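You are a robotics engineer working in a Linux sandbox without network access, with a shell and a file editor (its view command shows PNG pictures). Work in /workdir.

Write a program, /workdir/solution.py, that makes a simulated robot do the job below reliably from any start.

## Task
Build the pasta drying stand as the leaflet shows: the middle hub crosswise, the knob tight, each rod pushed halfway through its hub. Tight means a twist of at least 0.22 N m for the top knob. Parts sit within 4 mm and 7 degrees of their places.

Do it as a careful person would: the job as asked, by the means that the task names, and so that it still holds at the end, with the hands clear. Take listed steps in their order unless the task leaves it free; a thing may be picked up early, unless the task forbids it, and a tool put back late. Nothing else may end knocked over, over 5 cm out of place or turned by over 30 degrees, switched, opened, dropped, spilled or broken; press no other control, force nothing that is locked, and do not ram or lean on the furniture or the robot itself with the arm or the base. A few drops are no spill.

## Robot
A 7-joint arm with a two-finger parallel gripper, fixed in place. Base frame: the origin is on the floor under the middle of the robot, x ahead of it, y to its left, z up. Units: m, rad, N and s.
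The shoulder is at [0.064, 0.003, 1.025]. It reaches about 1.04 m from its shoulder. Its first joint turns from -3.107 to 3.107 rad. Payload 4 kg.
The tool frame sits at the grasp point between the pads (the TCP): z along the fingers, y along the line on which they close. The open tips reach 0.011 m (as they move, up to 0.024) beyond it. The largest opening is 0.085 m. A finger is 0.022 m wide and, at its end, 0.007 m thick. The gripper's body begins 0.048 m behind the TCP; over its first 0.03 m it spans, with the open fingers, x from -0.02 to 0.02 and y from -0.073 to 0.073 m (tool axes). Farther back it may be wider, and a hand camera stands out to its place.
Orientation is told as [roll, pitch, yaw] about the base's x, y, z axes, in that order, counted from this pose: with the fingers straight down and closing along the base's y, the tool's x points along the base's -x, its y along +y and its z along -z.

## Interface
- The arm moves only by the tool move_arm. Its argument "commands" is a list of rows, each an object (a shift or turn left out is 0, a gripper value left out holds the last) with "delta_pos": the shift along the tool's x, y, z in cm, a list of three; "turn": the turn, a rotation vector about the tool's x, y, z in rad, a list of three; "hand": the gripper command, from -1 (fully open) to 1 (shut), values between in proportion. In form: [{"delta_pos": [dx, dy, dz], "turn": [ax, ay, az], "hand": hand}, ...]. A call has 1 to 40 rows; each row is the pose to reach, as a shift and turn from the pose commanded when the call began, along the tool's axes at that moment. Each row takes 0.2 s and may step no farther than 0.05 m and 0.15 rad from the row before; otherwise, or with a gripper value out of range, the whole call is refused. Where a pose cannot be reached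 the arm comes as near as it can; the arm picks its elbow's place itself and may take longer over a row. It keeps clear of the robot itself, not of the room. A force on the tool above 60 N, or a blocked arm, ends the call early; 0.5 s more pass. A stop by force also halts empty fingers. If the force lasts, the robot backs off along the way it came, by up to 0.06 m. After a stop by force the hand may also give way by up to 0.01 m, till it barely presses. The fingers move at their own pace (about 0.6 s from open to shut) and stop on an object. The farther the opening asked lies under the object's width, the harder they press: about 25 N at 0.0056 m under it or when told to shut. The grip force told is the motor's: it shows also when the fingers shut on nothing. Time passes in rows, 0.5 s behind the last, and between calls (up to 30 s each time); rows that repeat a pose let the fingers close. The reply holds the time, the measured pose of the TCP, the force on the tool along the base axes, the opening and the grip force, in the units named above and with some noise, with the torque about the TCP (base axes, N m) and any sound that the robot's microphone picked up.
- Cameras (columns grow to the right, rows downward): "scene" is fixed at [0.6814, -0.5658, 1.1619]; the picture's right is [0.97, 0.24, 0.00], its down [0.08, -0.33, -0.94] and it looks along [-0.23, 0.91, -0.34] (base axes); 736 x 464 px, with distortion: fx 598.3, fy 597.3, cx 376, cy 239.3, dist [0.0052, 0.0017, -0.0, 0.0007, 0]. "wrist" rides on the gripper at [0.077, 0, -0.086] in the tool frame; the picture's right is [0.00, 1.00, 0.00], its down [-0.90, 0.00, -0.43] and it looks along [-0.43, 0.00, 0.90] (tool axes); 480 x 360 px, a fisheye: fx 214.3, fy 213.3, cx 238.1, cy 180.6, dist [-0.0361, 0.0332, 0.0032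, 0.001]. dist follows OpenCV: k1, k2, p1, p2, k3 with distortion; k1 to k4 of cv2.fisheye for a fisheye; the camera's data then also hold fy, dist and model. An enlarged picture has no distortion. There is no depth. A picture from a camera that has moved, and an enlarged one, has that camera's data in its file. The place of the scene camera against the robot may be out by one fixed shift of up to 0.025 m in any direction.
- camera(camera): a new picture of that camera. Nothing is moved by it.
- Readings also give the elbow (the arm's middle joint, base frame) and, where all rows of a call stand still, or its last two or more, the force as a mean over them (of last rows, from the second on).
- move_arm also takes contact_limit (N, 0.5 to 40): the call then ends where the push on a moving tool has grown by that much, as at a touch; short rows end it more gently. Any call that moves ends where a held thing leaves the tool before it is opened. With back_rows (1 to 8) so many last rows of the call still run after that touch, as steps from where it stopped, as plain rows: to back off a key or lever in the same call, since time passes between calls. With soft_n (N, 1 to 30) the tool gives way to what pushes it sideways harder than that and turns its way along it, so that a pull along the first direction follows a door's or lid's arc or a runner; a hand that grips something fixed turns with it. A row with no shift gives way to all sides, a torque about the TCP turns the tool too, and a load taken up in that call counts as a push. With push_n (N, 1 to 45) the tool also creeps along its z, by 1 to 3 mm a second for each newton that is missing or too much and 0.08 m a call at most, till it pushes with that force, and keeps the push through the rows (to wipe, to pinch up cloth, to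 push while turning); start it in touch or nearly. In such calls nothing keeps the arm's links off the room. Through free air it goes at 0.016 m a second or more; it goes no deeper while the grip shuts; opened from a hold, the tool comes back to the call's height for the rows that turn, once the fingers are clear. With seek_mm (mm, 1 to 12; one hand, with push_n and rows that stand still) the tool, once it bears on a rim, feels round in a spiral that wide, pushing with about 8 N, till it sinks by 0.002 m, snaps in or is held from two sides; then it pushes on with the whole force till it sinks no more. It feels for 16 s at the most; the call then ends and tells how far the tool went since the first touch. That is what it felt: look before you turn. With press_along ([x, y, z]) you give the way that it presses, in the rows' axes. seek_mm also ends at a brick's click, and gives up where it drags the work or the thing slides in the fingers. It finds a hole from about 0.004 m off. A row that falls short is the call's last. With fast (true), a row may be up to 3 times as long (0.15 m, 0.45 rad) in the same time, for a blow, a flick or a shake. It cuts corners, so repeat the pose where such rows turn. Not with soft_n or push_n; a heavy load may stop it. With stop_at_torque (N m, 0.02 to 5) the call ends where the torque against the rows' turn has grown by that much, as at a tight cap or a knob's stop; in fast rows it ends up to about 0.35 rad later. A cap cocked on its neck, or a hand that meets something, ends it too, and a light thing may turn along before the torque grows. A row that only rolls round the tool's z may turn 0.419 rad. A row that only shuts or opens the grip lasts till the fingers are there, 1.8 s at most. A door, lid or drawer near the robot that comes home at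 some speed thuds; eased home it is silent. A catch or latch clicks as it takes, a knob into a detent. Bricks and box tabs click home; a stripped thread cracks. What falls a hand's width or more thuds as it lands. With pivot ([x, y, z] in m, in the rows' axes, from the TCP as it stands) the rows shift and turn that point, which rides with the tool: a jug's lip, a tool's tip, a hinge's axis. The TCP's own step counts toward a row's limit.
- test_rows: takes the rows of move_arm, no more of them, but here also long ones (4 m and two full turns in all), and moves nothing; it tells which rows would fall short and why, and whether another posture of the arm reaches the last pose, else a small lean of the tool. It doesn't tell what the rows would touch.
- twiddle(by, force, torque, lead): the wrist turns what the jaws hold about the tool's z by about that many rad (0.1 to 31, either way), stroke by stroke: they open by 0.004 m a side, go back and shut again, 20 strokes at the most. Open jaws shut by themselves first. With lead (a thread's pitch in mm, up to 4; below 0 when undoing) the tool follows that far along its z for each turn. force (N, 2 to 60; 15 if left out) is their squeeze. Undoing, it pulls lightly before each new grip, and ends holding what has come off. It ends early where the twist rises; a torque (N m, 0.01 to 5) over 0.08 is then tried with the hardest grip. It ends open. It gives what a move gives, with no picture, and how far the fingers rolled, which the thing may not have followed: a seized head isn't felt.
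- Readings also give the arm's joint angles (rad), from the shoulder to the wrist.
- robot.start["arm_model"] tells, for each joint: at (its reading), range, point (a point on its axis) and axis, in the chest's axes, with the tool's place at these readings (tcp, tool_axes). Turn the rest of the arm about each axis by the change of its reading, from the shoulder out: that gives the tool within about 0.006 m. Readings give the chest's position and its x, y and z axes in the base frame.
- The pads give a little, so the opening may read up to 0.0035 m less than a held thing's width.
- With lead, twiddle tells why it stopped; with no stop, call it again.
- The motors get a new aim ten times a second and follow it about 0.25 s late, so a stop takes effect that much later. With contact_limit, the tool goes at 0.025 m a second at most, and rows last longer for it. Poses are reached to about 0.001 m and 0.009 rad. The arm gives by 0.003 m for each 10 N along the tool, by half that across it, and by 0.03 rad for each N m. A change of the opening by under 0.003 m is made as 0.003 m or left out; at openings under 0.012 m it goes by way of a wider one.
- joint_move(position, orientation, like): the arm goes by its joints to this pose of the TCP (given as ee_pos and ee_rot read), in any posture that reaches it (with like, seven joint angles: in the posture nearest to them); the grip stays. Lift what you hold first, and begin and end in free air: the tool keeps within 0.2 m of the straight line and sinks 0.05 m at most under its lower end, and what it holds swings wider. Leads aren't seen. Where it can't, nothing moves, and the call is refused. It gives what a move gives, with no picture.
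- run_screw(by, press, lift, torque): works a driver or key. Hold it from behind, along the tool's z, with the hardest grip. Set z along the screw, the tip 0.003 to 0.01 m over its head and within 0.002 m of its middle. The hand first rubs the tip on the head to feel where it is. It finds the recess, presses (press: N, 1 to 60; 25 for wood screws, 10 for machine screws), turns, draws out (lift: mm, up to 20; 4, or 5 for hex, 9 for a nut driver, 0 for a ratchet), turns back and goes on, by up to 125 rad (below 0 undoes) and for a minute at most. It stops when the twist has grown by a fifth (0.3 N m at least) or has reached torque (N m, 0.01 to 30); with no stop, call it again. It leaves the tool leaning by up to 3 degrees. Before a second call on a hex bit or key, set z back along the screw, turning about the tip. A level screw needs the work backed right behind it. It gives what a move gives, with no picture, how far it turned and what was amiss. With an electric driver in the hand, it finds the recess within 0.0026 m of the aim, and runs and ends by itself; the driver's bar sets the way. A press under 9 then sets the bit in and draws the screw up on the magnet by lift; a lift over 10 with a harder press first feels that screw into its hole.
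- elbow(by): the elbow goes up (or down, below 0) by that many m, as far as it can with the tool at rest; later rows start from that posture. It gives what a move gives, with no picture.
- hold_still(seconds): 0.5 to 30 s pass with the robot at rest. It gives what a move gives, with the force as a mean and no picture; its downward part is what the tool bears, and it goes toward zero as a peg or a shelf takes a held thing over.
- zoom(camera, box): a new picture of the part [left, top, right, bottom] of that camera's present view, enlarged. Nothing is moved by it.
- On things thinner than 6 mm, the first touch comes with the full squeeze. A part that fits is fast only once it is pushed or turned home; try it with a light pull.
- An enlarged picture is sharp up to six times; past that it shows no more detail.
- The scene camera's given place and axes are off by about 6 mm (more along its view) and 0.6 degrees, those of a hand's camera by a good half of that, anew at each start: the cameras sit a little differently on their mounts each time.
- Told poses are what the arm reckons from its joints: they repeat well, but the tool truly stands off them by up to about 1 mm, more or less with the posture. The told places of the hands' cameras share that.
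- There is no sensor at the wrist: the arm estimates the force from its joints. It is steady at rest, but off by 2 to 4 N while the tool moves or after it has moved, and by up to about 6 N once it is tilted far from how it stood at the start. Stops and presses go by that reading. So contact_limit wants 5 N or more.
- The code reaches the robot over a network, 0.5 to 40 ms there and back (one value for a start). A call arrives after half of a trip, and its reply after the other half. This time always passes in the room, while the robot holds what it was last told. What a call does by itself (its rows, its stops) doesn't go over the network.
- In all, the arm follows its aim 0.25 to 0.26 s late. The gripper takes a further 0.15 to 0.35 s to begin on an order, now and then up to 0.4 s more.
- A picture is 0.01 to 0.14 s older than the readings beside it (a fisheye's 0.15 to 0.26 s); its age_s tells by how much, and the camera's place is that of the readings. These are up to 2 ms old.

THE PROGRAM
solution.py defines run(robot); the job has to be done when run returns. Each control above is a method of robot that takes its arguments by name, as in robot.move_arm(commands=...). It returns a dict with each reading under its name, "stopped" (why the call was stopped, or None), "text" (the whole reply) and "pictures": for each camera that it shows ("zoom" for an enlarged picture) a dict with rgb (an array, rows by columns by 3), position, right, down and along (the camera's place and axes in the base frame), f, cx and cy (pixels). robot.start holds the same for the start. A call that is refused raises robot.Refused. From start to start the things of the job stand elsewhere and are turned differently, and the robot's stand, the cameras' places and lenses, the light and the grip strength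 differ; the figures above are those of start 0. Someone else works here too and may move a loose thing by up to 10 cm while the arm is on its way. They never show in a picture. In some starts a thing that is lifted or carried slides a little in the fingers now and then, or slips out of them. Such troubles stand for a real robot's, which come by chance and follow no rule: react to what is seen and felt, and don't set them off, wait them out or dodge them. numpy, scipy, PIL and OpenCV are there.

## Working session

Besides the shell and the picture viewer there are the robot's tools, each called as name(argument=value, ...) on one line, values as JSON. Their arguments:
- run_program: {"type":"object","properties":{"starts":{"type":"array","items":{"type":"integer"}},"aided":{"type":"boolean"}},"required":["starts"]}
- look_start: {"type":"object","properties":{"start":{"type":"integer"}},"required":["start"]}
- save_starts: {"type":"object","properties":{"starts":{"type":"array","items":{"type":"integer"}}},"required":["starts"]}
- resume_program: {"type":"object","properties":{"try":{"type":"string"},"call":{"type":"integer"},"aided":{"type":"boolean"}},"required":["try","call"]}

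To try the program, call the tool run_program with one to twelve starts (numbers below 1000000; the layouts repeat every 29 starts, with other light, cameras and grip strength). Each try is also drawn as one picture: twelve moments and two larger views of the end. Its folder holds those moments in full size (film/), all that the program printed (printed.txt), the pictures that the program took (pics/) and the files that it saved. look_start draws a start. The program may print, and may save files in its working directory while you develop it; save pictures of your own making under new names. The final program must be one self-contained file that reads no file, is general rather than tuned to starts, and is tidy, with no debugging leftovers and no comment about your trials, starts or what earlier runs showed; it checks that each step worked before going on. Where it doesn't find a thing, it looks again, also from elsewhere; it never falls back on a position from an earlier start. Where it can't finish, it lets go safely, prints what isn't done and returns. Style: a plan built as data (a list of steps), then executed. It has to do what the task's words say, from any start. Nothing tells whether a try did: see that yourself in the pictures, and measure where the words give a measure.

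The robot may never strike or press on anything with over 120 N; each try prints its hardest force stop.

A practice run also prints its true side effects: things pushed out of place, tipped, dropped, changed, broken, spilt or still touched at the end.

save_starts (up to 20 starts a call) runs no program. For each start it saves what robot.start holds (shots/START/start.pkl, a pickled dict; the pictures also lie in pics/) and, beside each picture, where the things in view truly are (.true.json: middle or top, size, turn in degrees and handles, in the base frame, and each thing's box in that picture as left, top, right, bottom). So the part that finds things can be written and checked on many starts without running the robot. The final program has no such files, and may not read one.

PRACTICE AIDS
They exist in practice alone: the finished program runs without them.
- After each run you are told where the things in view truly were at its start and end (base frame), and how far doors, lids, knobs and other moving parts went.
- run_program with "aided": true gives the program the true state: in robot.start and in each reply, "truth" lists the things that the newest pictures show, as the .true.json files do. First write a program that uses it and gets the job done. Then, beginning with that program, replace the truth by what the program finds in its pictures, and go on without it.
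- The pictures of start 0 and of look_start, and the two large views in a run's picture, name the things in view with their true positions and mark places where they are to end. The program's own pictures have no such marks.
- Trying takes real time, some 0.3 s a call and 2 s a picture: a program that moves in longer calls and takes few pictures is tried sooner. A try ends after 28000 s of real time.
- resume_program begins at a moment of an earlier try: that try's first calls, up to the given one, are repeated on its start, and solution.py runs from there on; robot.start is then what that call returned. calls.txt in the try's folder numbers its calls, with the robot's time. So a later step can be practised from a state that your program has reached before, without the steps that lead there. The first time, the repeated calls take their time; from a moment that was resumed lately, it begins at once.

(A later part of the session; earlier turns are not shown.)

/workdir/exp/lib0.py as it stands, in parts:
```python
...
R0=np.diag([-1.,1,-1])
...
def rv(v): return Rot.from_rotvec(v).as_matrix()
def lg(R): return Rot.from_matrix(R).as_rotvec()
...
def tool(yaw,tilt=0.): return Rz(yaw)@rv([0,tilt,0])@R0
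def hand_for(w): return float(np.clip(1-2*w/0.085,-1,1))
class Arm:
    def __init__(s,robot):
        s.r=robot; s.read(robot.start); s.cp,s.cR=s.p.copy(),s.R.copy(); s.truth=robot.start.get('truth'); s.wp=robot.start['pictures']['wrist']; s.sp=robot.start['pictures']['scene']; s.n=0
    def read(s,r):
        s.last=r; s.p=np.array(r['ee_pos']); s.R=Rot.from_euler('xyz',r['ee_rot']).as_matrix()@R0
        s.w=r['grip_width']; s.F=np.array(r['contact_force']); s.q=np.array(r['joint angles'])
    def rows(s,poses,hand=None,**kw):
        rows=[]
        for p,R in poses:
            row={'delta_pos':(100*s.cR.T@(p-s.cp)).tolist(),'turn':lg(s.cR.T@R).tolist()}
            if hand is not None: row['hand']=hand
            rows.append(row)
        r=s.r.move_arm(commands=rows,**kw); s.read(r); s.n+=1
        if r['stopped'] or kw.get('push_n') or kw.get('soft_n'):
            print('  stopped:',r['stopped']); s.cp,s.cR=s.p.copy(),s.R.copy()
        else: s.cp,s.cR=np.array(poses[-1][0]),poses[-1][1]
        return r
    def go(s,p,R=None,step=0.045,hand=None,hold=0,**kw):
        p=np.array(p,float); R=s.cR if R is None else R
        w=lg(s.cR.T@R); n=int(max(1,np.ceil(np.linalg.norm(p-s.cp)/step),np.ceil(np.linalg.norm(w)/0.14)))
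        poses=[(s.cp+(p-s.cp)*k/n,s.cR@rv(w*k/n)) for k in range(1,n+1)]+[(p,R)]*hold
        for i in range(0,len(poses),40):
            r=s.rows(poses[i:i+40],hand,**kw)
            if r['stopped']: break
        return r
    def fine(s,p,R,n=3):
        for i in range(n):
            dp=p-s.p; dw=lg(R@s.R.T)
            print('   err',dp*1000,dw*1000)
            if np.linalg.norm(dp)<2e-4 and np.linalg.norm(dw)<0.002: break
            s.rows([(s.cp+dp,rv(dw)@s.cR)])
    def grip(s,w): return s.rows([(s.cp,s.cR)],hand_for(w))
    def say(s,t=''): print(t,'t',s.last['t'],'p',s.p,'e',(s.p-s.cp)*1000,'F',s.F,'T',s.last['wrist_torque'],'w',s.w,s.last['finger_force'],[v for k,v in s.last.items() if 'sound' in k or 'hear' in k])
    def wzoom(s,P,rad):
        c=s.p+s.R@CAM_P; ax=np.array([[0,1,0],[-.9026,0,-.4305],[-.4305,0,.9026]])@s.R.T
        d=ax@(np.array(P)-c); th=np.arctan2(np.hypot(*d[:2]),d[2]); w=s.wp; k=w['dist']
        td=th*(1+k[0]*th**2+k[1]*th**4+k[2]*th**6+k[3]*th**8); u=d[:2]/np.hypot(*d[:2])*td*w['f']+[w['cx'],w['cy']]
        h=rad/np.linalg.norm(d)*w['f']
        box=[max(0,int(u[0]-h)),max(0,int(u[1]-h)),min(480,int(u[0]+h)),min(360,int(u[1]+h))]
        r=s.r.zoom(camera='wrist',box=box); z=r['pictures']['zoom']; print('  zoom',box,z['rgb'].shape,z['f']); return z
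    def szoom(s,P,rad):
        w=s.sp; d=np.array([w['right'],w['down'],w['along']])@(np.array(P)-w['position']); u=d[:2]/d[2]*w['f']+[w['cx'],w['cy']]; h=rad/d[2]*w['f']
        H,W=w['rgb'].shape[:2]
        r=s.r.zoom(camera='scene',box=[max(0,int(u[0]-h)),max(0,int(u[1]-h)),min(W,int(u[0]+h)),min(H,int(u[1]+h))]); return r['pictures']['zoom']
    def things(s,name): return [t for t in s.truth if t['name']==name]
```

```bash
cd /workdir; cat > exp/kin.py <<'E'
class Kin:
    def __init__(s,start):
        m=start['arm_model']; s.q0=np.array(m['at']); s.lim=np.array(m['range']); s.pt=np.array(m['point'])+start['chest position']; s.ax=np.array(m['axis']); s.ax/=np.linalg.norm(s.ax,axis=1)[:,None]
        s.p0=np.array(m['tcp'])+start['chest position']; s.R0=np.array(m['tool_axes']).T
    def fk(s,q):
        R=np.eye(3); t=np.zeros(3); pts=[];axs=[]
        for i in range(7):
            pts.append(R@s.pt[i]+t); axs.append(R@s.ax[i])
            Ri=rv(s.ax[i]*(q[i]-s.q0[i])); t=t+R@(s.pt[i]-Ri@s.pt[i]); R=R@Ri
        return R@s.p0+t,R@s.R0,np.array(pts),np.array(axs)
    def ik(s,p,R,q,qn=None,it=60):
        q=np.array(q,float)
        for k in range(it):
            pp,RR,pts,axs=s.fk(q); e=np.r_[p-pp,lg(R@RR.T)]
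            J=np.vstack([np.cross(axs,pp-pts).T,axs.T]); Ji=J.T@np.linalg.inv(J@J.T+1e-4*np.eye(6))
            dq=Ji@e
            if qn is not None and k<it-10: dq+=0.3*(np.eye(7)-Ji@J)@(np.array([0,0,1,0,1,0,0])*(qn-q))
            q+=dq*min(1,0.4/max(1e-9,np.abs(dq).max()))
        return q,np.linalg.norm(e)
E
cat exp/lib0.py exp/kin.py > tmp/k.py; cat >> tmp/k.py <<'E'
for s in range(29):
    d=pickle.load(open(f'shots/{s}/start.pkl','rb')); print(s,d['joint angles'],d['elbow'],d['ee_pos'])
d=pickle.load(open(f'shots/0/start.pkl','rb')); K=Kin(d)
p,R,pts,axs=K.fk(np.zeros(7)); print(p,R,pts,axs,sep='\n')
for yaw in (0,45,90,180,225):
  print(yaw,K.ik(np.array([.45,.35,1.1]),tool(np.radians(yaw)),[.7,.3,0,1.5,0,1.2,0],np.zeros(7)))
E
python3 tmp/k.py
```

```text
0 [2.157, -0.766, 1.422, 1.536, 0.764, 1.696, 2.47] [0.2281, -0.233, 1.332] [0.4696, -0.0355, 1.067]
1 [1.531, 0.323, -0.024, 1.51, 0.009, 1.309, 1.587] [0.071, 0.1329, 1.424] [0.0685, 0.4366, 1.0333]
2 [1.497, 0.291, -0.037, 1.492, 0.01, 1.358, 1.607] [0.0741, 0.1201, 1.4278] [0.0786, 0.4273, 1.0519]
3 [1.098, 0.258, 0.038, 1.37, -0.01, 1.515, 2.08] [0.1139, 0.0931, 1.4319] [0.2613, 0.3702, 1.1041]
4 [1.433, 0.126, 0.003, 1.602, 0.0, 1.414, 1.71] [0.0731, 0.052, 1.4421] [0.1092, 0.3601, 1.0836]
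5 [0.098, 0.269, -0.552, 1.428, 0.14, 1.484, 2.498] [0.1688, 0.0041, 1.4311] [0.4148, 0.198, 1.0954]
6 [0.726, 0.456, -0.005, 1.239, 0.003, 1.447, 2.41] [0.2021, 0.1191, 1.403] [0.43, 0.3327, 1.0542]
7 [-0.522, 0.431, -1.189, 1.463, 0.398, 1.515, 2.485] [0.203, -0.0929, 1.4101] [0.4477, 0.1028, 1.0848]
8 [-0.028, 0.449, -0.702, 1.403, 0.29, 1.395, 2.464] [0.2391, -0.0118, 1.4061] [0.4762, 0.1872, 1.0428]
9 [1.243, 0.316, -0.019, 1.48, 0.009, 1.344, 1.883] [0.1071, 0.1221, 1.425] [0.195, 0.416, 1.0446]
10 [1.573, 0.3, -0.016, 1.602, 0.005, 1.239, 1.553] [0.065, 0.125, 1.4271] [0.0532, 0.4218, 1.0147]
11 [1.632, 0.389, -0.098, 1.415, 0.038, 1.34, 1.408] [0.0559, 0.1591, 1.414] [0.0002, 0.4596, 1.033]
12 [0.705, 0.356, 0.017, 1.225, -0.007, 1.56, 2.452] [0.1749, 0.091, 1.419] [0.4135, 0.2959, 1.1064]
13 [1.201, 0.332, -0.033, 1.541, 0.012, 1.271, 1.904] [0.114, 0.1251, 1.4229] [0.2067, 0.4111, 1.02]
14 [1.309, 0.105, -0.003, 1.578, 0.002, 1.459, 1.834] [0.077, 0.041, 1.4429] [0.1505, 0.3448, 1.0987]
15 [1.456, 0.126, -0.031, 1.536, 0.003, 1.478, 1.653] [0.071, 0.0521, 1.442] [0.0908, 0.3648, 1.1039]
16 [1.079, 0.321, -0.031, 1.588, 0.014, 1.232, 2.032] [0.1269, 0.114, 1.4241] [0.254, 0.3824, 1.0103]
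17 [0.565, 0.234, -0.101, 1.358, 0.023, 1.55, 2.478] [0.1449, 0.047, 1.4341] [0.3882, 0.2463, 1.1188]
18 [1.66, 0.382, -0.073, 1.386, 0.028, 1.374, 1.408] [0.0508, 0.1562, 1.4149] [-0.0049, 0.4598, 1.0445]
19 [-0.513, 0.412, -1.061, 1.592, 0.365, 1.354, 2.552] [0.1979, -0.0879, 1.413] [0.4495, 0.0887, 1.0379]
20 [1.497, 0.215, -0.387, 1.592, 0.082, 1.351, 1.246] [0.072, 0.087, 1.436] [-0.0318, 0.3754, 1.0588]
21 [1.302, 0.337, -0.089, 1.463, 0.031, 1.342, 1.749] [0.1021, 0.1321, 1.422] [0.15, 0.4351, 1.0421]
22 [0.817, 0.25, -0.014, 1.408, 0.003, 1.484, 2.309] [0.1351, 0.0721, 1.4319] [0.3412, 0.3085, 1.0955]
23 [-0.895, 0.586, -1.597, 1.543, 0.586, 1.609, 2.459] [0.193, -0.1851, 1.379] [0.4334, 0.0176, 1.0847]
24 [1.136, 0.45, -0.017, 1.377, 0.009, 1.314, 1.988] [0.142, 0.164, 1.4039] [0.2589, 0.4447, 1.0144]
25 [1.639, 0.253, 0.052, 1.36, -0.014, 1.527, 1.55] [0.058, 0.1049, 1.4321] [0.0465, 0.4198, 1.1094]
26 [-0.614, 0.386, -1.082, 1.484, 0.34, 1.477, 2.672] [0.18, -0.0949, 1.417] [0.4562, 0.0521, 1.0792]
27 [1.114, 0.291, -0.054, 1.396, 0.016, 1.454, 1.976] [0.1181, 0.1061, 1.428] [0.2347, 0.3953, 1.082]
28 [1.463, 0.131, -0.01, 1.593, 0.002, 1.415, 1.67] [0.0709, 0.0539, 1.442] [0.095, 0.364, 1.0841]
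[0.0603 0.0015 2.0694]
[[-1.      0.0002  0.0001]
 [-0.0002 -1.     -0.    ]
 [ 0.0001 -0.      1.    ]]
[[ 0.0601  0.0001  0.8963]
 [ 0.0601 -0.0053  1.0247]
 [ 0.0601 -0.0117  1.2351]
 [ 0.0601 -0.0053  1.4454]
 [ 0.0601  0.0012  1.6539]
 [ 0.0602  0.0013  1.7599]
 [ 0.0603  0.0015  1.9273]]
[[ 0.      0.      1.    ]
 [-0.      1.      0.    ]
 [-0.     -0.     -1.    ]
 [-0.0001  1.     -0.0001]
 [-0.     -0.     -1.    ]
 [-0.0001  1.     -0.    ]
 [-0.0001  0.     -1.    ]]
0 (array([ 0.7287,  0.5229, -0.    ,  0.9831, -0.    ,  1.6355,  2.4128]), np.float64(5.121015505071796e-16))
45 (array([ 0.7286,  0.5229, -0.    ,  0.9831, -0.    ,  1.6355, -3.0848]), np.float64(1.0437093242350241e-15))
90 (array([ 0.7285,  0.5231, -0.    ,  0.9829, -0.    ,  1.6356, -2.2994]), np.float64(1.6761937526814067e-15))
180 (array([ 0.7286,  0.5233, -0.    ,  0.9824, -0.    ,  1.6358, -0.7286]), np.float64(4.747213356456363e-16))
225 (array([ 0.7287,  0.5233, -0.    ,  0.9824, -0.    ,  1.6358,  0.0566]), np.float64(5.166829231289442e-16))
```

```bash
cd /workdir; cat >> exp/kin.py <<'E'
def jmove(a,K,p,R):
    az=np.arctan2(p[1],p[0]-0.06); yaw=np.arctan2(-R[1,0],-R[0,0]); q7=(yaw-az+2*np.pi)%(2*np.pi)-np.pi
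    q7=(yaw-az+np.pi+np.pi)%(2*np.pi)-np.pi
    q,e=K.ik(np.array(p),R,[az,.3,0,1.5,0,1.2,q7],np.zeros(7))
    r=a.r.joint_move(position=list(map(float,p)),orientation=Rot.from_matrix(R@R0).as_euler('xyz').tolist(),like=q.tolist()); a.read(r); a.cp,a.cR=np.array(p,float),R
    print('jm',q,a.q,r['stopped'],r['t'])
E
cat > exp/e1.py <<'E'
def run(robot):
    t0=time.time()
    a=Arm(robot); K=Kin(robot.start)
    foot=a.things('marble foot')[0]; f=np.array(foot['centre']); fy=np.radians(foot['yaw'])
    hub=a.things('hub')[0]; h=np.array(hub['centre'])
    col=a.things('collar')[2]; c=np.array(col['centre'])
    top=np.array([f[0],f[1],1.015])
    a.go([a.p[0],a.p[1],1.15]); 
    D=np.radians
    jmove(a,K,[0.42,0.1,1.15],tool(D(200)))
    for yaw,tilt in [(136,0),(200,0),(270,0),(316,0),(226,0.4),(226,-0.4)]:
        R=tool(D(yaw),tilt)
        a.go(top+[0,0,0.065],R); a.say('post'); print(a.q); a.fine(top+[0,0,0.065],R); a.wzoom(top,0.022)
    robot.camera(camera='wrist')
    a.go(h+[0,0,0.32],tool(D(230)))
    robot.camera(camera='wrist')
    for yaw,tilt in [(230,0),(170,0),(300,0),(230,0.5),(230,-0.6)]:
        a.go(h+[0,0,0.07],tool(D(yaw),tilt)); a.say('hub'); print(a.q); a.wzoom(h,0.045)
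    a.szoom(a.p+[0,0,0.07],0.13)
    a.go(c+[0,0,0.09],tool(D(166)))
    a.wzoom(c,0.03); a.szoom(a.p+[0,0,0.07],0.13)
    a.go(c+[0,0,0.07],tool(D(230)))
    a.wzoom(c,0.03); a.szoom(a.p+[0,0,0.07],0.13)
    print('real',time.time()-t0,a.n)
E
cat exp/lib0.py exp/kin.py exp/e1.py > solution.py
```

```text
(no output)
```

run_program(starts=[0], aided=true)

```text
start 0: the program ran to its end; ended at 60 s after 52 calls; force stops 0; side effects: none; picture: runs/005_start0/film.png
truly, at the start (base frame, m): marble foot middle [0.475, 0.255, 0.89], turned -44.0 degrees; collar middle [0.467, 0.409, 0.77], turned -34.0 degrees; hub middle [0.187, 0.421, 0.766], turned -40.0 degrees; collar middle [0.274, 0.403, 0.77], turned -62.0 degrees; hub middle [0.251, 0.484, 0.766], turned -46.0 degrees; collar middle [0.308, 0.24, 0.77], turned -104.0 degrees; hub middle [0.298, 0.613, 0.766], turned 72.0 degrees; drying rod middle [0.589, 0.168, 0.771], turned -45.0 degrees; drying rod middle [0.615, 0.141, 0.771], turned -45.0 degrees; drying rod middle [0.641, 0.115, 0.771], turned -45.0 degrees; drying rod middle [0.668, 0.089, 0.771], turned -45.0 degrees; drying rod middle [0.694, 0.063, 0.771], turned -45.0 degrees; drying rod middle [0.72, 0.037, 0.771], turned -45.0 degrees; top knob middle [0.431, 0.127, 0.769], turned -98.0 degrees
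truly, at the end (base frame, m): marble foot middle [0.475, 0.255, 0.89], turned -44.0 degrees; collar middle [0.467, 0.409, 0.77], turned -34.0 degrees; hub middle [0.187, 0.421, 0.766], turned -40.0 degrees; collar middle [0.274, 0.403, 0.77], turned -62.0 degrees; hub middle [0.251, 0.484, 0.766], turned -46.0 degrees; collar middle [0.308, 0.24, 0.77], turned -104.0 degrees; hub middle [0.298, 0.613, 0.766], turned 72.0 degrees; drying rod middle [0.589, 0.168, 0.771], turned -45.0 degrees; drying rod middle [0.615, 0.141, 0.771], turned -45.0 degrees; drying rod middle [0.641, 0.115, 0.771], turned -45.0 degrees; drying rod middle [0.668, 0.089, 0.771], turned -45.0 degrees; drying rod middle [0.694, 0.063, 0.771], turned -45.0 degrees; drying rod middle [0.72, 0.037, 0.771], turned -45.0 degrees; top knob middle [0.431, 0.127, 0.769], turned -98.0 degrees; pasta board middle [0.463, 0.293, 0.756], turned -45.0 degrees; pasta stand leaflet middle [0.646, 0.476, 0.873], turned -45.0 degrees
.456 -0.405  1.197  0.175  1.518  0.881]
   err [0.  0.1 0.1] [1.0022 1.9989 2.2027]
   err [-0.1  0.1 -0.3] [0.0048 3.     3.2037]
   err [-0.2  0.1  0.4] [ 1.012  -4.9976 -4.7938]
  zoom [210, 157, 265, 213] (480, 480, 3) 1790.6
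post t 23.9 p [0.4752 0.2546 1.0802] e [ 0.2 -0.4  0.2] F [1.6 0.6 0.6] T [-0.08, 0.22, -0.04] w 0.0852 0.0 []
[ 0.215  0.482 -0.579  1.196  0.258  1.531  1.62 ]
   err [-0.2  0.4 -0.2] [-2.1548  2.0873  3.0551]
   err [-0.1  0.1  0.1] [-0.6025 -6.3747  2.0451]
   err [ 0.1 -0.8 -0.1] [ 6.2229  6.502  -8.9448]
  zoom [210, 158, 265, 213] (480, 480, 3) 1790.6
post t 29.2 p [0.4748 0.2552 1.08  ] e [-0.2  0.2  0. ] F [ 1.8  1.2 -0.5] T [-0.07, 0.07, -0.15] w 0.0852 0.0 []
[ 0.182  0.176 -0.342  1.646 -0.068  0.948  0.326]
   err [ 0.2 -0.2 -0. ] [-0.      0.     -1.7412]
   err [-0.3  0.6  0.4] [-0.7199  0.694  -1.7412]
   err [-0.1 -0.4 -0.7] [-0.      0.     -1.7412]
  zoom [212, 190, 265, 243] (480, 480, 3) 1790.6
post t 33.2 p [0.4749 0.2543 1.0799] e [-0.1 -0.7 -0.1] F [ 1.3 -1.2  0. ] T [0.08, -0.04, 0.03] w 0.0852 0.1 []
[ 0.541  0.749 -0.161  0.721  0.176  2.047  0.171]
   err [0.1 0.7 0.1] [-15.3581  20.071    3.747 ]
   err [ 0.2  0.2 -0.7] [-13.1678  16.5925   0.1196]
   err [ 0.3  0.  -0.4] [-12.489   15.8658  -4.8817]
  zoom [207, 128, 268, 188] (480, 480, 3) 1637.7
hub t 39.5 p [0.2036 0.4331 0.828 ] e [16.6 12.1 -8. ] F [ 1.2 -1.4  0.2] T [0.26, 0.18, 0.0] w 0.0852 0.1 []
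[ 1.225  0.585 -0.08   1.857  0.157  0.635 -0.536]
  zoom [176, 161, 284, 270] (480, 480, 3) 859.1
hub t 41.7 p [0.2037 0.4336 0.8283] e [16.7 12.6 -7.7] F [ 1.5 -0.9  0.9] T [0.13, 0.2, 0.06] w 0.0852 0.0 []
[ 1.424  0.583  0.208  1.864 -0.115  0.634 -1.337]
  zoom [206, 153, 316, 263] (480, 480, 3) 844.6
hub t 45.6 p [0.204  0.4335 0.8282] e [17.  12.5 -7.8] F [ 0.4 -0.1  0.2] T [0.1, -0.04, 0.0] w 0.0852 0.0 []
[ 0.991  0.627 -0.422  1.85   0.475  0.686  0.401]
  zoom [147, 135, 261, 249] (480, 480, 3) 811.5
hub t 49.4 p [0.2041 0.4335 0.828 ] e [17.1 12.5 -8. ] F [ 0.6 -0.5 -0.4] T [0.32, -0.11, -0.07] w 0.0852 0.0 []
[ 1.74   0.552  0.365  2.321 -0.653 -0.237  0.075]
  zoom [177, 201, 284, 308] (480, 480, 3) 779.3
hub t 55.4 p [0.2029 0.4331 0.8288] e [15.9 12.1 -7.2] F [ 0.5 -0.3  0.4] T [0.02, -0.05, 0.14] w 0.0852 0.0 []
[ 0.707  1.269 -1.211  1.192 -2.393 -1.696  2.225]
  zoom [171, 111, 290, 229] (480, 480, 3) 804.2
  zoom [227, 162, 294, 229] (480, 480, 3) 1465.1
  zoom [194, 180, 267, 253] (480, 480, 3) 1320.9
real 44.636937856674194 33
```

```bash
cd /workdir; head -32 runs/005_start0/printed.txt; cat > exp/mont.py <<'E'
import sys,glob
from PIL import Image, ImageDraw
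def mont(fs,out,cols=3,size=(480,480)):
    rows=(len(fs)+cols-1)//cols
    W=Image.new('RGB',(size[0]*cols,size[1]*rows))
    for i,f in enumerate(fs):
        im=Image.open(f).convert('RGB'); im.thumbnail(size); ImageDraw.Draw(im).text((3,3),f.split('/')[-1],fill=(255,255,0)); W.paste(im,((i%cols)*size[0],(i//cols)*size[1]))
    W.save(out)
if __name__=='__main__':
    run=sys.argv[1]; cols=int(sys.argv[2]); sz=int(sys.argv[3]); idx=sys.argv[4:]
    fs=[]
    for i in idx:
        if '-' in i: rng=range(int(i.split('-')[0]),int(i.split('-')[1])+1)
        else: rng=[int(i)]
        for k in rng: fs+=sorted(glob.glob(f'runs/{run}*/pics/{k:03d}_*.png'))
    mont(fs,'tmp/m.png',cols,(sz,sz))
E
ls runs/005_start0/pics | grep png | tr '\n' ' '; python3 exp/mont.py 005 3 480 1 2 5 6 7 8 9 13 15
```

```text
jm [ 0.2671  0.1426 -0.      1.3697 -0.0001  1.6293  0.082 ] [ 0.304  0.14   0.045  1.374 -0.009  1.627  0.091] None 8.8
post t 11.0 p [0.4748 0.2552 1.0804] e [-0.2  0.2  0.4] F [ 1.2 -1.6  0. ] T [0.3, 0.06, 0.11] w 0.0852 0.0 []
[ 0.597  0.424  0.079  1.204 -0.03   1.515 -1.293]
   err [ 0.2 -0.2 -0.4] [3.5229 0.7676 0.6508]
   err [-0.2  0.7  0.1] [-7.045  -1.5386 -0.3402]
   err [ 0.  -1.1 -0.1] [ 3.5225  0.7693 -0.3492]
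  zoom [210, 159, 265, 214] (480, 480, 3) 1790.6
post t 15.4 p [0.4748 0.2543 1.08  ] e [-0.2 -0.7  0. ] F [ 1.  -0.6 -0.5] T [0.18, 0.2, 0.04] w 0.0852 0.0 []
[ 0.459  0.429 -0.15   1.206  0.065  1.51  -0.248]
   err [ 0.2  0.7 -0. ] [ 1.1934  2.5643 -1.5248]
   err [-0.5 -0.7  0.1] [1.196  2.5631 0.4752]
   err [ 0.4  0.3 -0. ] [-2.9867 -6.4093 -0.5143]
  zoom [210, 158, 265, 214] (480, 480, 3) 1790.6
post t 20.0 p [0.475  0.2549 1.0799] e [ 0.  -0.1 -0.1] F [ 1.7 -0.3  1.1] T [0.14, 0.14, -0.03] w 0.0852 0.0 []
[ 0.312  0.456 -0.405  1.197  0.175  1.518  0.881]
   err [0.  0.1 0.1] [1.0022 1.9989 2.2027]
   err [-0.1  0.1 -0.3] [0.0048 3.     3.2037]
   err [-0.2  0.1  0.4] [ 1.012  -4.9976 -4.7938]
  zoom [210, 157, 265, 213] (480, 480, 3) 1790.6
post t 23.9 p [0.4752 0.2546 1.0802] e [ 0.2 -0.4  0.2] F [1.6 0.6 0.6] T [-0.08, 0.22, -0.04] w 0.0852 0.0 []
[ 0.215  0.482 -0.579  1.196  0.258  1.531  1.62 ]
   err [-0.2  0.4 -0.2] [-2.1548  2.0873  3.0551]
   err [-0.1  0.1  0.1] [-0.6025 -6.3747  2.0451]
   err [ 0.1 -0.8 -0.1] [ 6.2229  6.502  -8.9448]
  zoom [210, 158, 265, 213] (480, 480, 3) 1790.6
post t 29.2 p [0.4748 0.2552 1.08  ] e [-0.2  0.2  0. ] F [ 1.8  1.2 -0.5] T [-0.07, 0.07, -0.15] w 0.0852 0.0 []
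[ 0.182  0.176 -0.342  1.646 -0.068  0.948  0.326]
   err [ 0.2 -0.2 -0. ] [-0.      0.     -1.7412]
   err [-0.3  0.6  0.4] [-0.7199  0.694  -1.7412]
   err [-0.1 -0.4 -0.7] [-0.      0.     -1.7412]
  zoom [212, 190, 265, 243] (480, 480, 3) 1790.6
post t 33.2 p [0.4749 0.2543 1.0799] e [-0.1 -0.7 -0.1] F [ 1.3 -1.2  0. ] T [0.08, -0.04, 0.03] w 0.0852 0.1 []
000_scene.png 000_wrist.png 008_zoom.png 014_zoom.png 020_zoom.png 026_zoom.png 032_zoom.png 037_zoom.png 038_wrist.png 041_wrist.png 043_zoom.png 045_zoom.png 048_zoom.png 050_zoom.png 053_zoom.png 054_zoom.png 056_zoom.png 057_zoom.png 059_zoom.png 060_zoom.png 
```

View /workdir/tmp/m.png

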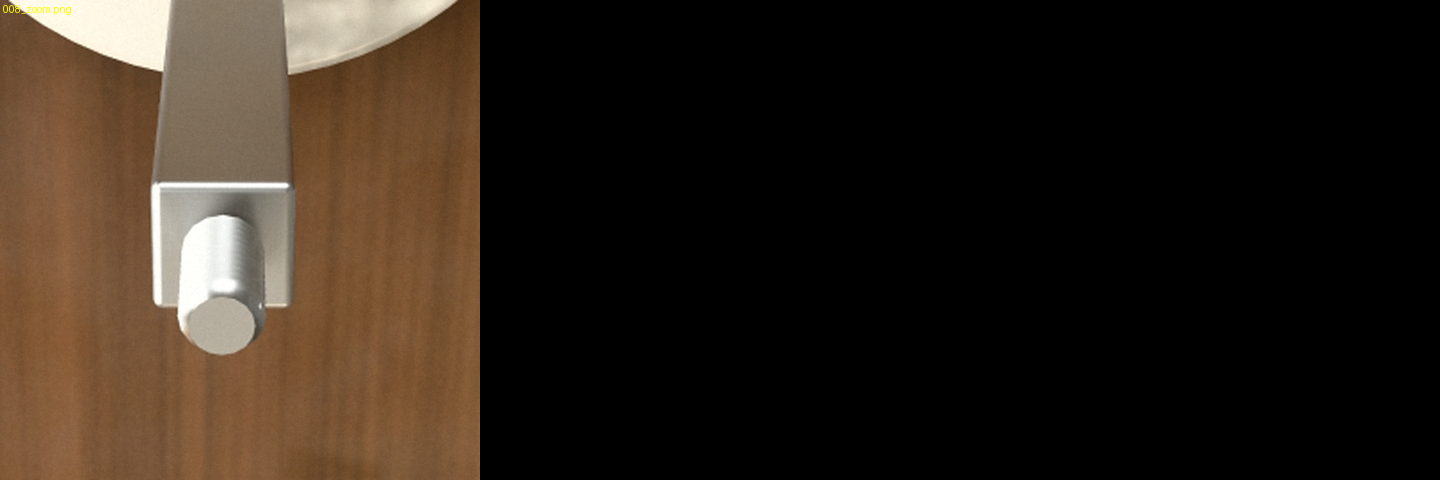

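```bash
cd /workdir; python3 exp/mont.py 005 3 480 14 37 38 41 43 53 54 57 59; grep -n -B1 -A2 "stopped\|hub t" runs/005_start0/printed.txt | head -8
```

```text
37-  zoom [207, 128, 268, 188] (480, 480, 3) 1637.7
38:hub t 39.5 p [0.2036 0.4331 0.828 ] e [16.6 12.1 -8. ] F [ 1.2 -1.4  0.2] T [0.26, 0.18, 0.0] w 0.0852 0.1 []
39-[ 1.225  0.585 -0.08   1.857  0.157  0.635 -0.536]
40-  zoom [176, 161, 284, 270] (480, 480, 3) 859.1
41:hub t 41.7 p [0.2037 0.4336 0.8283] e [16.7 12.6 -7.7] F [ 1.5 -0.9  0.9] T [0.13, 0.2, 0.06] w 0.0852 0.0 []
42-[ 1.424  0.583  0.208  1.864 -0.115  0.634 -1.337]
43-  zoom [206, 153, 316, 263] (480, 480, 3) 844.6
44:hub t 45.6 p [0.204  0.4335 0.8282] e [17.  12.5 -7.8] F [ 0.4 -0.1  0.2] T [0.1, -0.04, 0.0] w 0.0852 0.0 []
```

View /workdir/tmp/m.png

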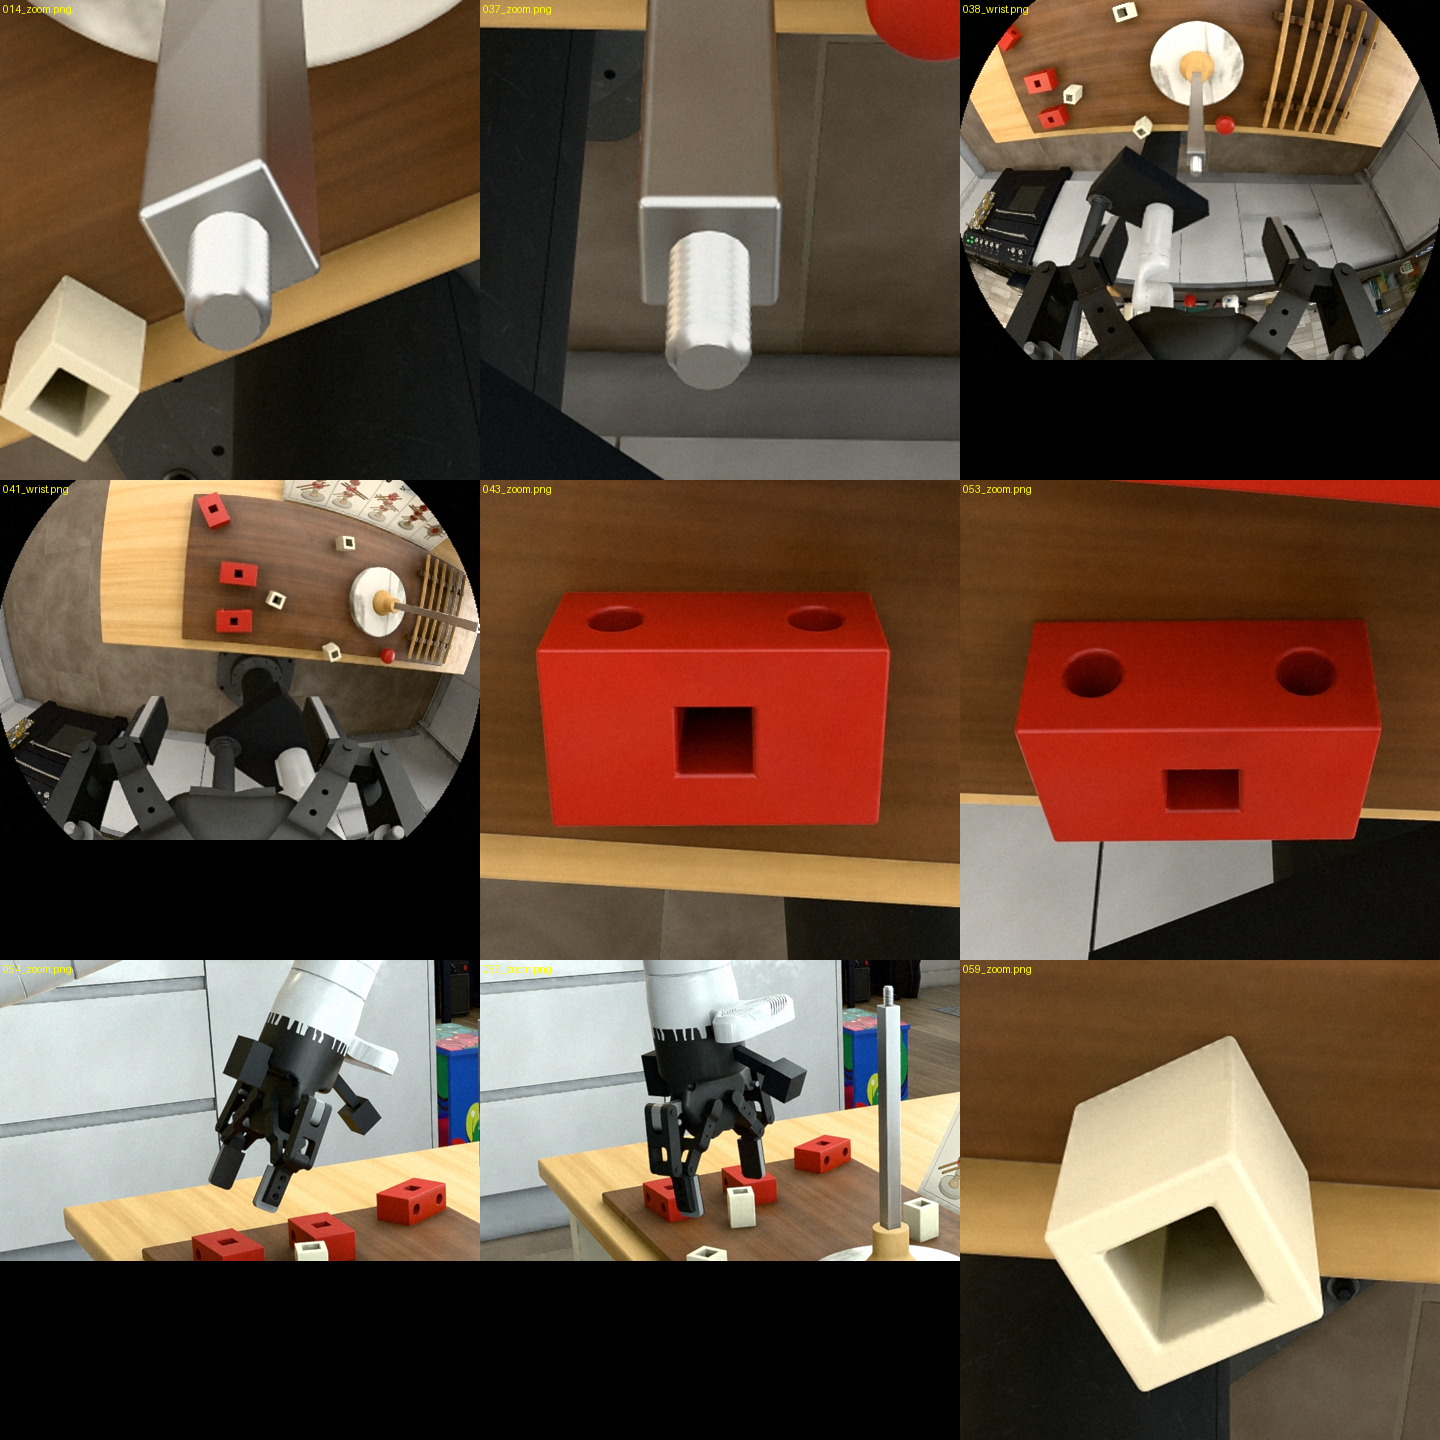

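```bash
cd /workdir; python3 - <<'E'
s=open('exp/lib0.py').read()
s=s.replace("""        else: s.cp,s.cR=np.array(poses[-1][0]),poses[-1][1]
""","""        else:
            s.cp,s.cR=np.array(poses[-1][0]),poses[-1][1]
            if np.linalg.norm(s.cp-s.p)>0.004 or np.linalg.norm(lg(s.cR.T@s.R))>0.02: print('  resync',s.cp-s.p,lg(s.cR.T@s.R),r['text'][:200]); s.cp,s.cR=s.p.copy(),s.R.copy()
        extra={k:v for k,v in r.items() if k not in KNOWN}
        if extra: print('  extra',extra)
""")
s=s.replace("class Arm:","""KNOWN=['stopped', 'text', 't', 'ee_pos', 'ee_rot', 'contact_force', 'wrist_torque', 'grip_width', 'finger_force', 'joint angles', 'elbow', "joints allow a turn about the tool's z of", 'chest position', 'chest axes', 'pictures','truth']
def best_yaw(y,p,per):
    az=np.arctan2(p[1],p[0]-0.06)+np.pi
    return y+per*np.round((az-y)/per)
class Arm:""")
open('exp/lib0.py','w').write(s)
E
cat > exp/e2.py <<'E'
def run(robot):
    t0=time.time()
    a=Arm(robot); K=Kin(robot.start); D=np.radians
    foot=a.things('marble foot')[0]; f=np.array(foot['centre']); fy=best_yaw(D(foot['yaw']),f,np.pi/2)
    a.go([a.p[0],a.p[1],1.15]); 
    jmove(a,K,[0.42,0.1,1.15],tool(D(200)))
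    order=[('collar',2),('hub',0),('collar',1),('hub',1),('collar',0),('hub',2)]
    for k,(name,i) in enumerate(order):
        t=a.things(name)[i]; c=np.array(t['centre']); H=t['size'][2]
        y=best_yaw(D(t['yaw']),c,np.pi/2 if name=='collar' else np.pi); R=tool(y)
        w=t['size'][1]
        a.go([c[0],c[1],1.12],R,hand=hand_for(w+0.025)); zg=c[2]+H/2-0.002
        a.go([c[0],c[1],zg+0.03],R); a.go([c[0],c[1],zg],R,step=0.015); a.say('pre')
        a.rows([(a.cp,a.cR)],1.0); a.say('grip'); 
        a.go([c[0],c[1],1.10],R); a.say('lift')
        R=tool(fy+(np.pi/2 if k==3 else 0)); z0=1.013+H-0.002
        a.go([f[0],f[1],1.10],R)
        if k<2: robot.camera(camera='wrist'); a.wzoom(a.p+[0,0,-0.02],0.05)
        a.go([f[0],f[1],z0+0.004],R,step=0.02); a.say('over')
        if k<2: a.szoom(a.p,0.05)
        r=a.go([f[0],f[1],z0-0.02],R,step=0.004,contact_limit=5); a.say('down')
        if r['stopped']:
            r=a.rows([(a.cp,a.cR)]*3,push_n=8,seek_mm=3); print(r['text'][:600]); a.say('seek')
        if k<2: a.szoom(a.p,0.05)
        r=a.go([a.p[0],a.p[1],0.99 if k<5 else 1.008],R,step=0.004,contact_limit=8); a.say('deep')
        if k<2: a.szoom(a.p,0.05)
        r=a.grip(w+0.02); a.say('open'); 
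        r=robot.hold_still(seconds=0.5); print({k:v for k,v in r.items() if k not in KNOWN})
        a.szoom([f[0],f[1],0.92],0.13)
        a.go([f[0],f[1],1.12],R)
    print('real',time.time()-t0,a.n)
E
cat exp/lib0.py exp/kin.py exp/e2.py > solution.py
```

```text
(no output)
```

run_program(starts=[0], aided=true)

```text
start 0: the program ran to its end; ended at 173 s after 94 calls; force stops 0; side effects: none; picture: runs/006_start0/film.png
truly, at the start (base frame, m): marble foot middle [0.475, 0.255, 0.89], turned -44.0 degrees; collar middle [0.467, 0.409, 0.77], turned -34.0 degrees; hub middle [0.187, 0.421, 0.766], turned -40.0 degrees; collar middle [0.274, 0.403, 0.77], turned -62.0 degrees; hub middle [0.251, 0.484, 0.766], turned -46.0 degrees; collar middle [0.308, 0.24, 0.77], turned -104.0 degrees; hub middle [0.298, 0.613, 0.766], turned 72.0 degrees; drying rod middle [0.589, 0.168, 0.771], turned -45.0 degrees; drying rod middle [0.615, 0.141, 0.771], turned -45.0 degrees; drying rod middle [0.641, 0.115, 0.771], turned -45.0 degrees; drying rod middle [0.668, 0.089, 0.771], turned -45.0 degrees; drying rod middle [0.694, 0.063, 0.771], turned -45.0 degrees; drying rod middle [0.72, 0.037, 0.771], turned -45.0 degrees; top knob middle [0.431, 0.127, 0.769], turned -98.0 degrees
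truly, at the end (base frame, m): marble foot middle [0.476, 0.255, 0.89], turned -45.0 degrees; collar middle [0.476, 0.255, 0.912], turned -45.0 degrees; hub middle [0.193, 0.393, 0.766], turned -41.0 degrees; collar middle [0.476, 0.255, 0.876], turned -45.0 degrees; hub middle [0.255, 0.496, 0.766], turned -48.0 degrees; collar middle [0.476, 0.255, 0.84], turned -134.0 degrees; hub middle [0.409, 0.382, 0.766], turned 82.0 degrees; drying rod middle [0.589, 0.168, 0.771], turned -45.0 degrees; drying rod middle [0.615, 0.141, 0.771], turned -45.0 degrees; drying rod middle [0.642, 0.115, 0.771], turned -45.0 degrees; drying rod middle [0.668, 0.089, 0.771], turned -45.0 degrees; drying rod middle [0.694, 0.063, 0.771], turned -45.0 degrees; drying rod middle [0.72, 0.037, 0.771], turned -45.0 degrees; top knob middle [0.431, 0.127, 0.769], turned -98.0 degrees; pasta board middle [0.463, 0.293, 0.756], turned -45.0 degrees; pasta stand leaflet middle [0.646, 0.476, 0.873], turned -45.0 degrees
e'}
  resync [ 0.0026 -0.0058 -0.0082] [ 0.0091  0.01   -0.0108] t: 161.9
ee_pos: [0.4724, 0.2608, 1.0512]
ee_rot: [-0.009, 0.01, -2.328]
contact_force: [-2.4, 7.5, 14.6]
wrist_torque: [-0.08, 0.43, 0.09]
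grip_width: 0.0
finger_force: 19.5
joint angles: [0.588, 0.4
over t 161.9 p [0.4724 0.2608 1.0512] e [0. 0. 0.] F [-2.4  7.5 14.6] T [-0.08, 0.43, 0.09] w 0.0 19.5 []
  stopped: stopped in row 3: the force on the tool changed by as much as was asked; the commanded pose now lies on the row's line, as far along as the tool got
  extra {'stopped in row 3': "the force on the tool changed by as much as was asked; the commanded pose now lies on the row's line, as far along as the tool got"}
down t 162.9 p [0.4729 0.2607 1.0522] e [0. 0. 0.] F [1.3 1.2 3.2] T [-0.01, 0.36, -0.02] w 0.0 19.4 []
  stopped: stopped in row 3: it sank and bears again, or is held from two sides; the commanded pose is now the measured one
  extra {'mean force': [1.56, 0.7, 7.69], 'the tool went since the first touch': [-0.0007, 0.0045, -0.0058], 'stopped in row 3': 'it sank and bears again, or is held from two sides; the commanded pose is now the measured one'}
t: 168.0
ee_pos: [0.472, 0.2651, 1.0463]
ee_rot: [-0.004, 0.014, -2.327]
contact_force: [2.3, 1.5, 1.0]
mean force: [1.56, 0.7, 7.69]
wrist_torque: [-0.08, 0.33, 0.03]
grip_width: 0.0
finger_force: 19.4
joint angles: [0.595, 0.429, 0.051, 1.304, -0.028, 1.395, 0.269]
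elbow: [0.2079, 0.094, 1.4071]
joints allow a turn about the tool's z of: [4.189, -3.665]
the tool went since the first touch: [-0.0007, 0.0045, -0.0058]
chest position: [0.0001, -0.0002, 1.0248]
chest axes: [[1.0, 0.0, 0.0], [0.0, 1.0, 0.0], [0.0, 0.0, 1.0]]
stopped in row 3: it sank and bears again, or is held from two sides; th
seek t 168.0 p [0.472  0.2651 1.0463] e [0. 0. 0.] F [2.3 1.5 1. ] T [-0.08, 0.33, 0.03] w 0.0 19.4 []
  stopped: stopped in row 3: the force on the tool changed by as much as was asked; the commanded pose now lies on the row's line, as far along as the tool got
  extra {'stopped in row 3': "the force on the tool changed by as much as was asked; the commanded pose now lies on the row's line, as far along as the tool got"}
deep t 169.1 p [0.4718 0.265  1.0463] e [0. 0. 0.] F [1.9 1.1 0.4] T [-0.21, 0.31, -0.01] w 0.0 19.6 []
  extra {'mean force': [-0.57, 2.72, 0.55]}
open t 170.6 p [0.4701 0.2678 1.0447] e [-1.7  2.8 -1.6] F [-1.5  3.2 -0.9] T [0.1, 0.1, -0.07] w 0.0605 0.3 []
{'mean force': [-1.55, 3.32, -0.9]}
real 166.39361763000488 71
```

```bash
cd /workdir; grep -v "^ee_\|^contact_f\|^wrist_t\|^grip_w\|^finger_f\|^joint\|^elbow\|^chest\|^t:\|extra {'stopped" runs/006_start0/printed.txt | cut -c1-190 | head -62; ls runs/006_start0/pics | grep png | tr '\n' ' '
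```

```text
jm [ 0.2671  0.1426 -0.      1.3697 -0.0001  1.6293  0.082 ] [ 0.304  0.138  0.042  1.375 -0.003  1.625  0.087] None 8.8
pre t 13.8 p [0.308  0.2402 0.7856] e [ 0.   0.2 -0.4] F [ 1.3 -0.1  0.5] T [0.0, 0.18, 0.13] w 0.0511 0.1 []
  extra {'mean force': [1.55, -0.09, 0.68]}
grip t 15.6 p [0.308  0.2403 0.7857] e [ 0.   0.3 -0.3] F [1.7 0.  0.7] T [0.02, 0.2, 0.09] w 0.0259 24.8 []
lift t 17.6 p [0.3074 0.2397 1.0997] e [-0.6 -0.3 -0.3] F [ 2.  -0.8 -1.1] T [0.22, 0.14, -0.05] w 0.0259 24.5 []
  zoom [156, 137, 319, 301] (480, 480, 3) 523.6
over t 20.2 p [0.475  0.2552 1.0506] e [ 0.   0.2 -0.4] F [ 0.9  0.6 -0.2] T [-0.11, 0.09, -0.03] w 0.0259 24.5 []
down t 22.2 p [0.4749 0.2553 1.0269] e [-0.1  0.3 -0.1] F [1.4 0.5 0.2] T [-0.11, 0.04, 0.14] w 0.0259 24.4 []
deep t 24.8 p [0.4747 0.255  0.9892] e [-0.2 -0.3 -0.8] F [1.5 0.3 0.7] T [-0.08, 0.12, 0.03] w 0.0259 24.8 []
  extra {'mean force': [1.38, 0.29, 0.53], 'heard': 'thud'}
open t 26.0 p [0.4749 0.2551 0.9902] e [ 0.  -0.2  0.2] F [1.4 0.3 0.5] T [-0.04, 0.12, -0.03] w 0.0463 0.1 ['thud']
{'mean force': [1.37, 0.3, 0.54]}
  resync [ 0.0056  0.0052 -0.0105] [ 0.028  -0.0021 -0.0071] t: 34.3
pre t 34.3 p [0.1814 0.4158 0.7885] e [0. 0. 0.] F [-6.2 -8.1 23.4] T [-0.88, 0.48, 0.28] w 0.0732 14.2 []
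  resync [-0.0051 -0.0053  0.0076] [-0.033   0.0021  0.007 ] t: 39.9
mean force: [-0.98, -1.25, 6.92]
  extra {'mean force': [-0.98, -1.25, 6.92]}
grip t 39.9 p [0.1865 0.4211 0.7809] e [0. 0. 0.] F [-0.7 -1.   6.6] T [-0.02, -0.04, 0.0] w 0.0324 8.4 []
lift t 42.0 p [0.1879 0.4221 1.0968] e [ 0.9  1.1 -3.2] F [1.1 0.1 0.2] T [0.08, 0.06, 0.05] w 0.0 19.5 []
  resync [-0.0021 -0.0011  0.0038] [ 0.005  -0.009   0.0013] t: 44.9
  zoom [156, 137, 320, 301] (480, 480, 3) 519.9
  resync [ 0.0004 -0.0002 -0.0092] [-0.009   0.012  -0.0017] t: 46.1
over t 46.1 p [0.4746 0.2552 1.0522] e [0. 0. 0.] F [-1.3 -1.5 13.6] T [-0.04, 0.09, 0.09] w 0.0 15.0 []
  stopped: stopped in row 2: the force on the tool changed by as much as was asked; the commanded pose now lies on the row's line, as far along as the tool got
down t 47.2 p [0.4746 0.2551 1.0523] e [0. 0. 0.] F [ 0.8 -0.1  1.1] T [0.02, 0.02, 0.03] w 0.0 16.2 []
  stopped: None
  extra {'mean force': [0.41, -1.82, 7.96], 'the tool went since the first touch': [-0.0005, 0.0045, 0.0]}
mean force: [0.41, -1.82, 7.96]
the tool went since the first touch: [-0.0005, 0.0045, 0.0]
seek t 64.3 p [0.4744 0.2597 1.0521] e [0. 0. 0.] F [ 0.7 -1.6  8.9] T [-0.1, 0.06, 0.01] w 0.0 19.9 []
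  stopped: stopped in row 3: the force on the tool changed by as much as was asked; the commanded pose now lies on the row's line, as far along as the tool got
deep t 65.5 p [0.4746 0.2601 1.0522] e [0. 0. 0.] F [ 1.4 -0.3  0.9] T [0.0, 0.06, 0.05] w 0.0 20.1 []
  extra {'mean force': [1.12, -0.05, 0.85]}
open t 66.9 p [0.4747 0.2606 1.0515] e [ 0.1  0.5 -0.7] F [1.1 0.1 0.9] T [0.0, 0.1, 0.1] w 0.06 0.0 []
{'mean force': [1.04, 0.12, 0.94]}
pre t 73.9 p [0.2725 0.4029 0.7862] e [-1.5 -0.1  0.2] F [ 1.5 -0.4 -0.3] T [0.03, 0.09, -0.02] w 0.0511 0.1 []
  extra {'mean force': [1.66, -0.7, -0.17]}
grip t 75.2 p [0.2717 0.4031 0.7868] e [-2.3  0.1  0.8] F [ 1.8 -0.9 -0.1] T [0.17, 0.17, 0.08] w 0.0259 24.7 []
lift t 77.2 p [0.2734 0.4028 1.1001] e [-0.6 -0.2  0.1] F [ 0.9 -0.2  0.3] T [0.05, 0.09, -0.03] w 0.0259 24.9 []
over t 80.0 p [0.4747 0.2554 1.0505] e [-0.3  0.4 -0.5] F [ 0.9 -0.2  0.9] T [0.03, 0.02, 0.06] w 0.0259 24.9 []
  stopped: stopped in row 4: the force on the tool changed by as much as was asked; the commanded pose now lies on the row's line, as far along as the tool got
down t 81.4 p [0.4746 0.2549 1.0444] e [0. 0. 0.] F [ 1.3 -0.7  0.6] T [0.02, 0.29, 0.04] w 0.0259 24.1 []
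  stopped: stopped in row 3: it sank and bears again, or is held from two sides; the commanded pose is now the measured one
  extra {'mean force': [1.16, -0.8, 2.7], 'the tool went since the first touch': [-0.0001, -0.0008, -0.0626], 'stopped in row 3': 'it sank and bears again, or is held from two sides; the com
mean force: [1.16, -0.8, 2.7]
the tool went since the first touch: [-0.0001, -0.0008, -0.0626]
stopped in row 3: it sank and bears again, or is held from two sides; t
seek t 87.5 p [0.4738 0.2541 0.9801] e [0. 0. 0.] F [1.5 0.1 1.8] T [-0.05, 0.15, 0.13] w 0.0259 24.5 []
deep t 88.6 p [0.4739 0.2536 0.9899] e [ 0.1 -0.5 -0.1] F [ 1.   0.4 -0.1] T [-0.05, 0.15, -0.15] w 0.0259 24.7 []
  extra {'mean force': [1.11, 0.41, 0.23], 'heard': 'thud'}
open t 89.8 p [0.4739 0.2536 0.9897] e [ 0.1 -0.5 -0.3] F [1.1 0.4 0.4] T [-0.03, 0.16, -0.18] w 0.0461 0.1 ['thud']
{'mean force': [1.1, 0.42, 0.27]}
pre t 99.3 p [0.2517 0.4834 0.7773] e [ 0.7 -0.6 -0.7] F [ 0.2 -0.9  1. ] T [0.23, -0.03, -0.04] w 0.0648 0.1 []
  extra {'mean force': [0.1, -0.69, 0.71]}
grip t 101.1 p [0.2515 0.4838 0.7771] e [ 0.5 -0.2 -0.9] F [ 0.  -0.8  0.6] T [0.15, -0.08, -0.02] w 0.0401 24.6 []
  stopped: stopped in row 5: the held thing left the tool; the commanded pose is now the measured one
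lift t 102.5 p [0.2512 0.4839 0.9378] e [0. 0. 0.] F [0.8 0.1 0.1] T [0.05, 0.06, 0.06] w 0.0 19.5 []
  resync [-0.0003 -0.0003 -0.0094] [-0.005 -0.007 -0.002] t: 105.8
over t 105.8 p [0.4753 0.2553 1.0524] e [0. 0. 0.] F [-0.8 -0.9 14.8] T [-0.07, 0.14, 0.14] w 0.0 15.4 []
  stopped: stopped in row 2: the force on the tool changed by as much as was asked; the commanded pose now lies on the row's line, as far along as the tool got
down t 106.8 p [0.4753 0.2548 1.0525] e [0. 0. 0.] F [ 0.2 -0.9  1.4] T [0.11, 0.01, 0.1] w 0.0 20.2 []
  stopped: None
000_scene.png 000_wrist.png 011_wrist.png 012_zoom.png 014_zoom.png 017_zoom.png 019_zoom.png 022_zoom.png 034_wrist.png 035_zoom.png 037_zoom.png 041_zoom.png 043_zoom.png 046_zoom.png 063_zoom.png 081_zoom.png 097_zoom.png 114_zoom.png 
```

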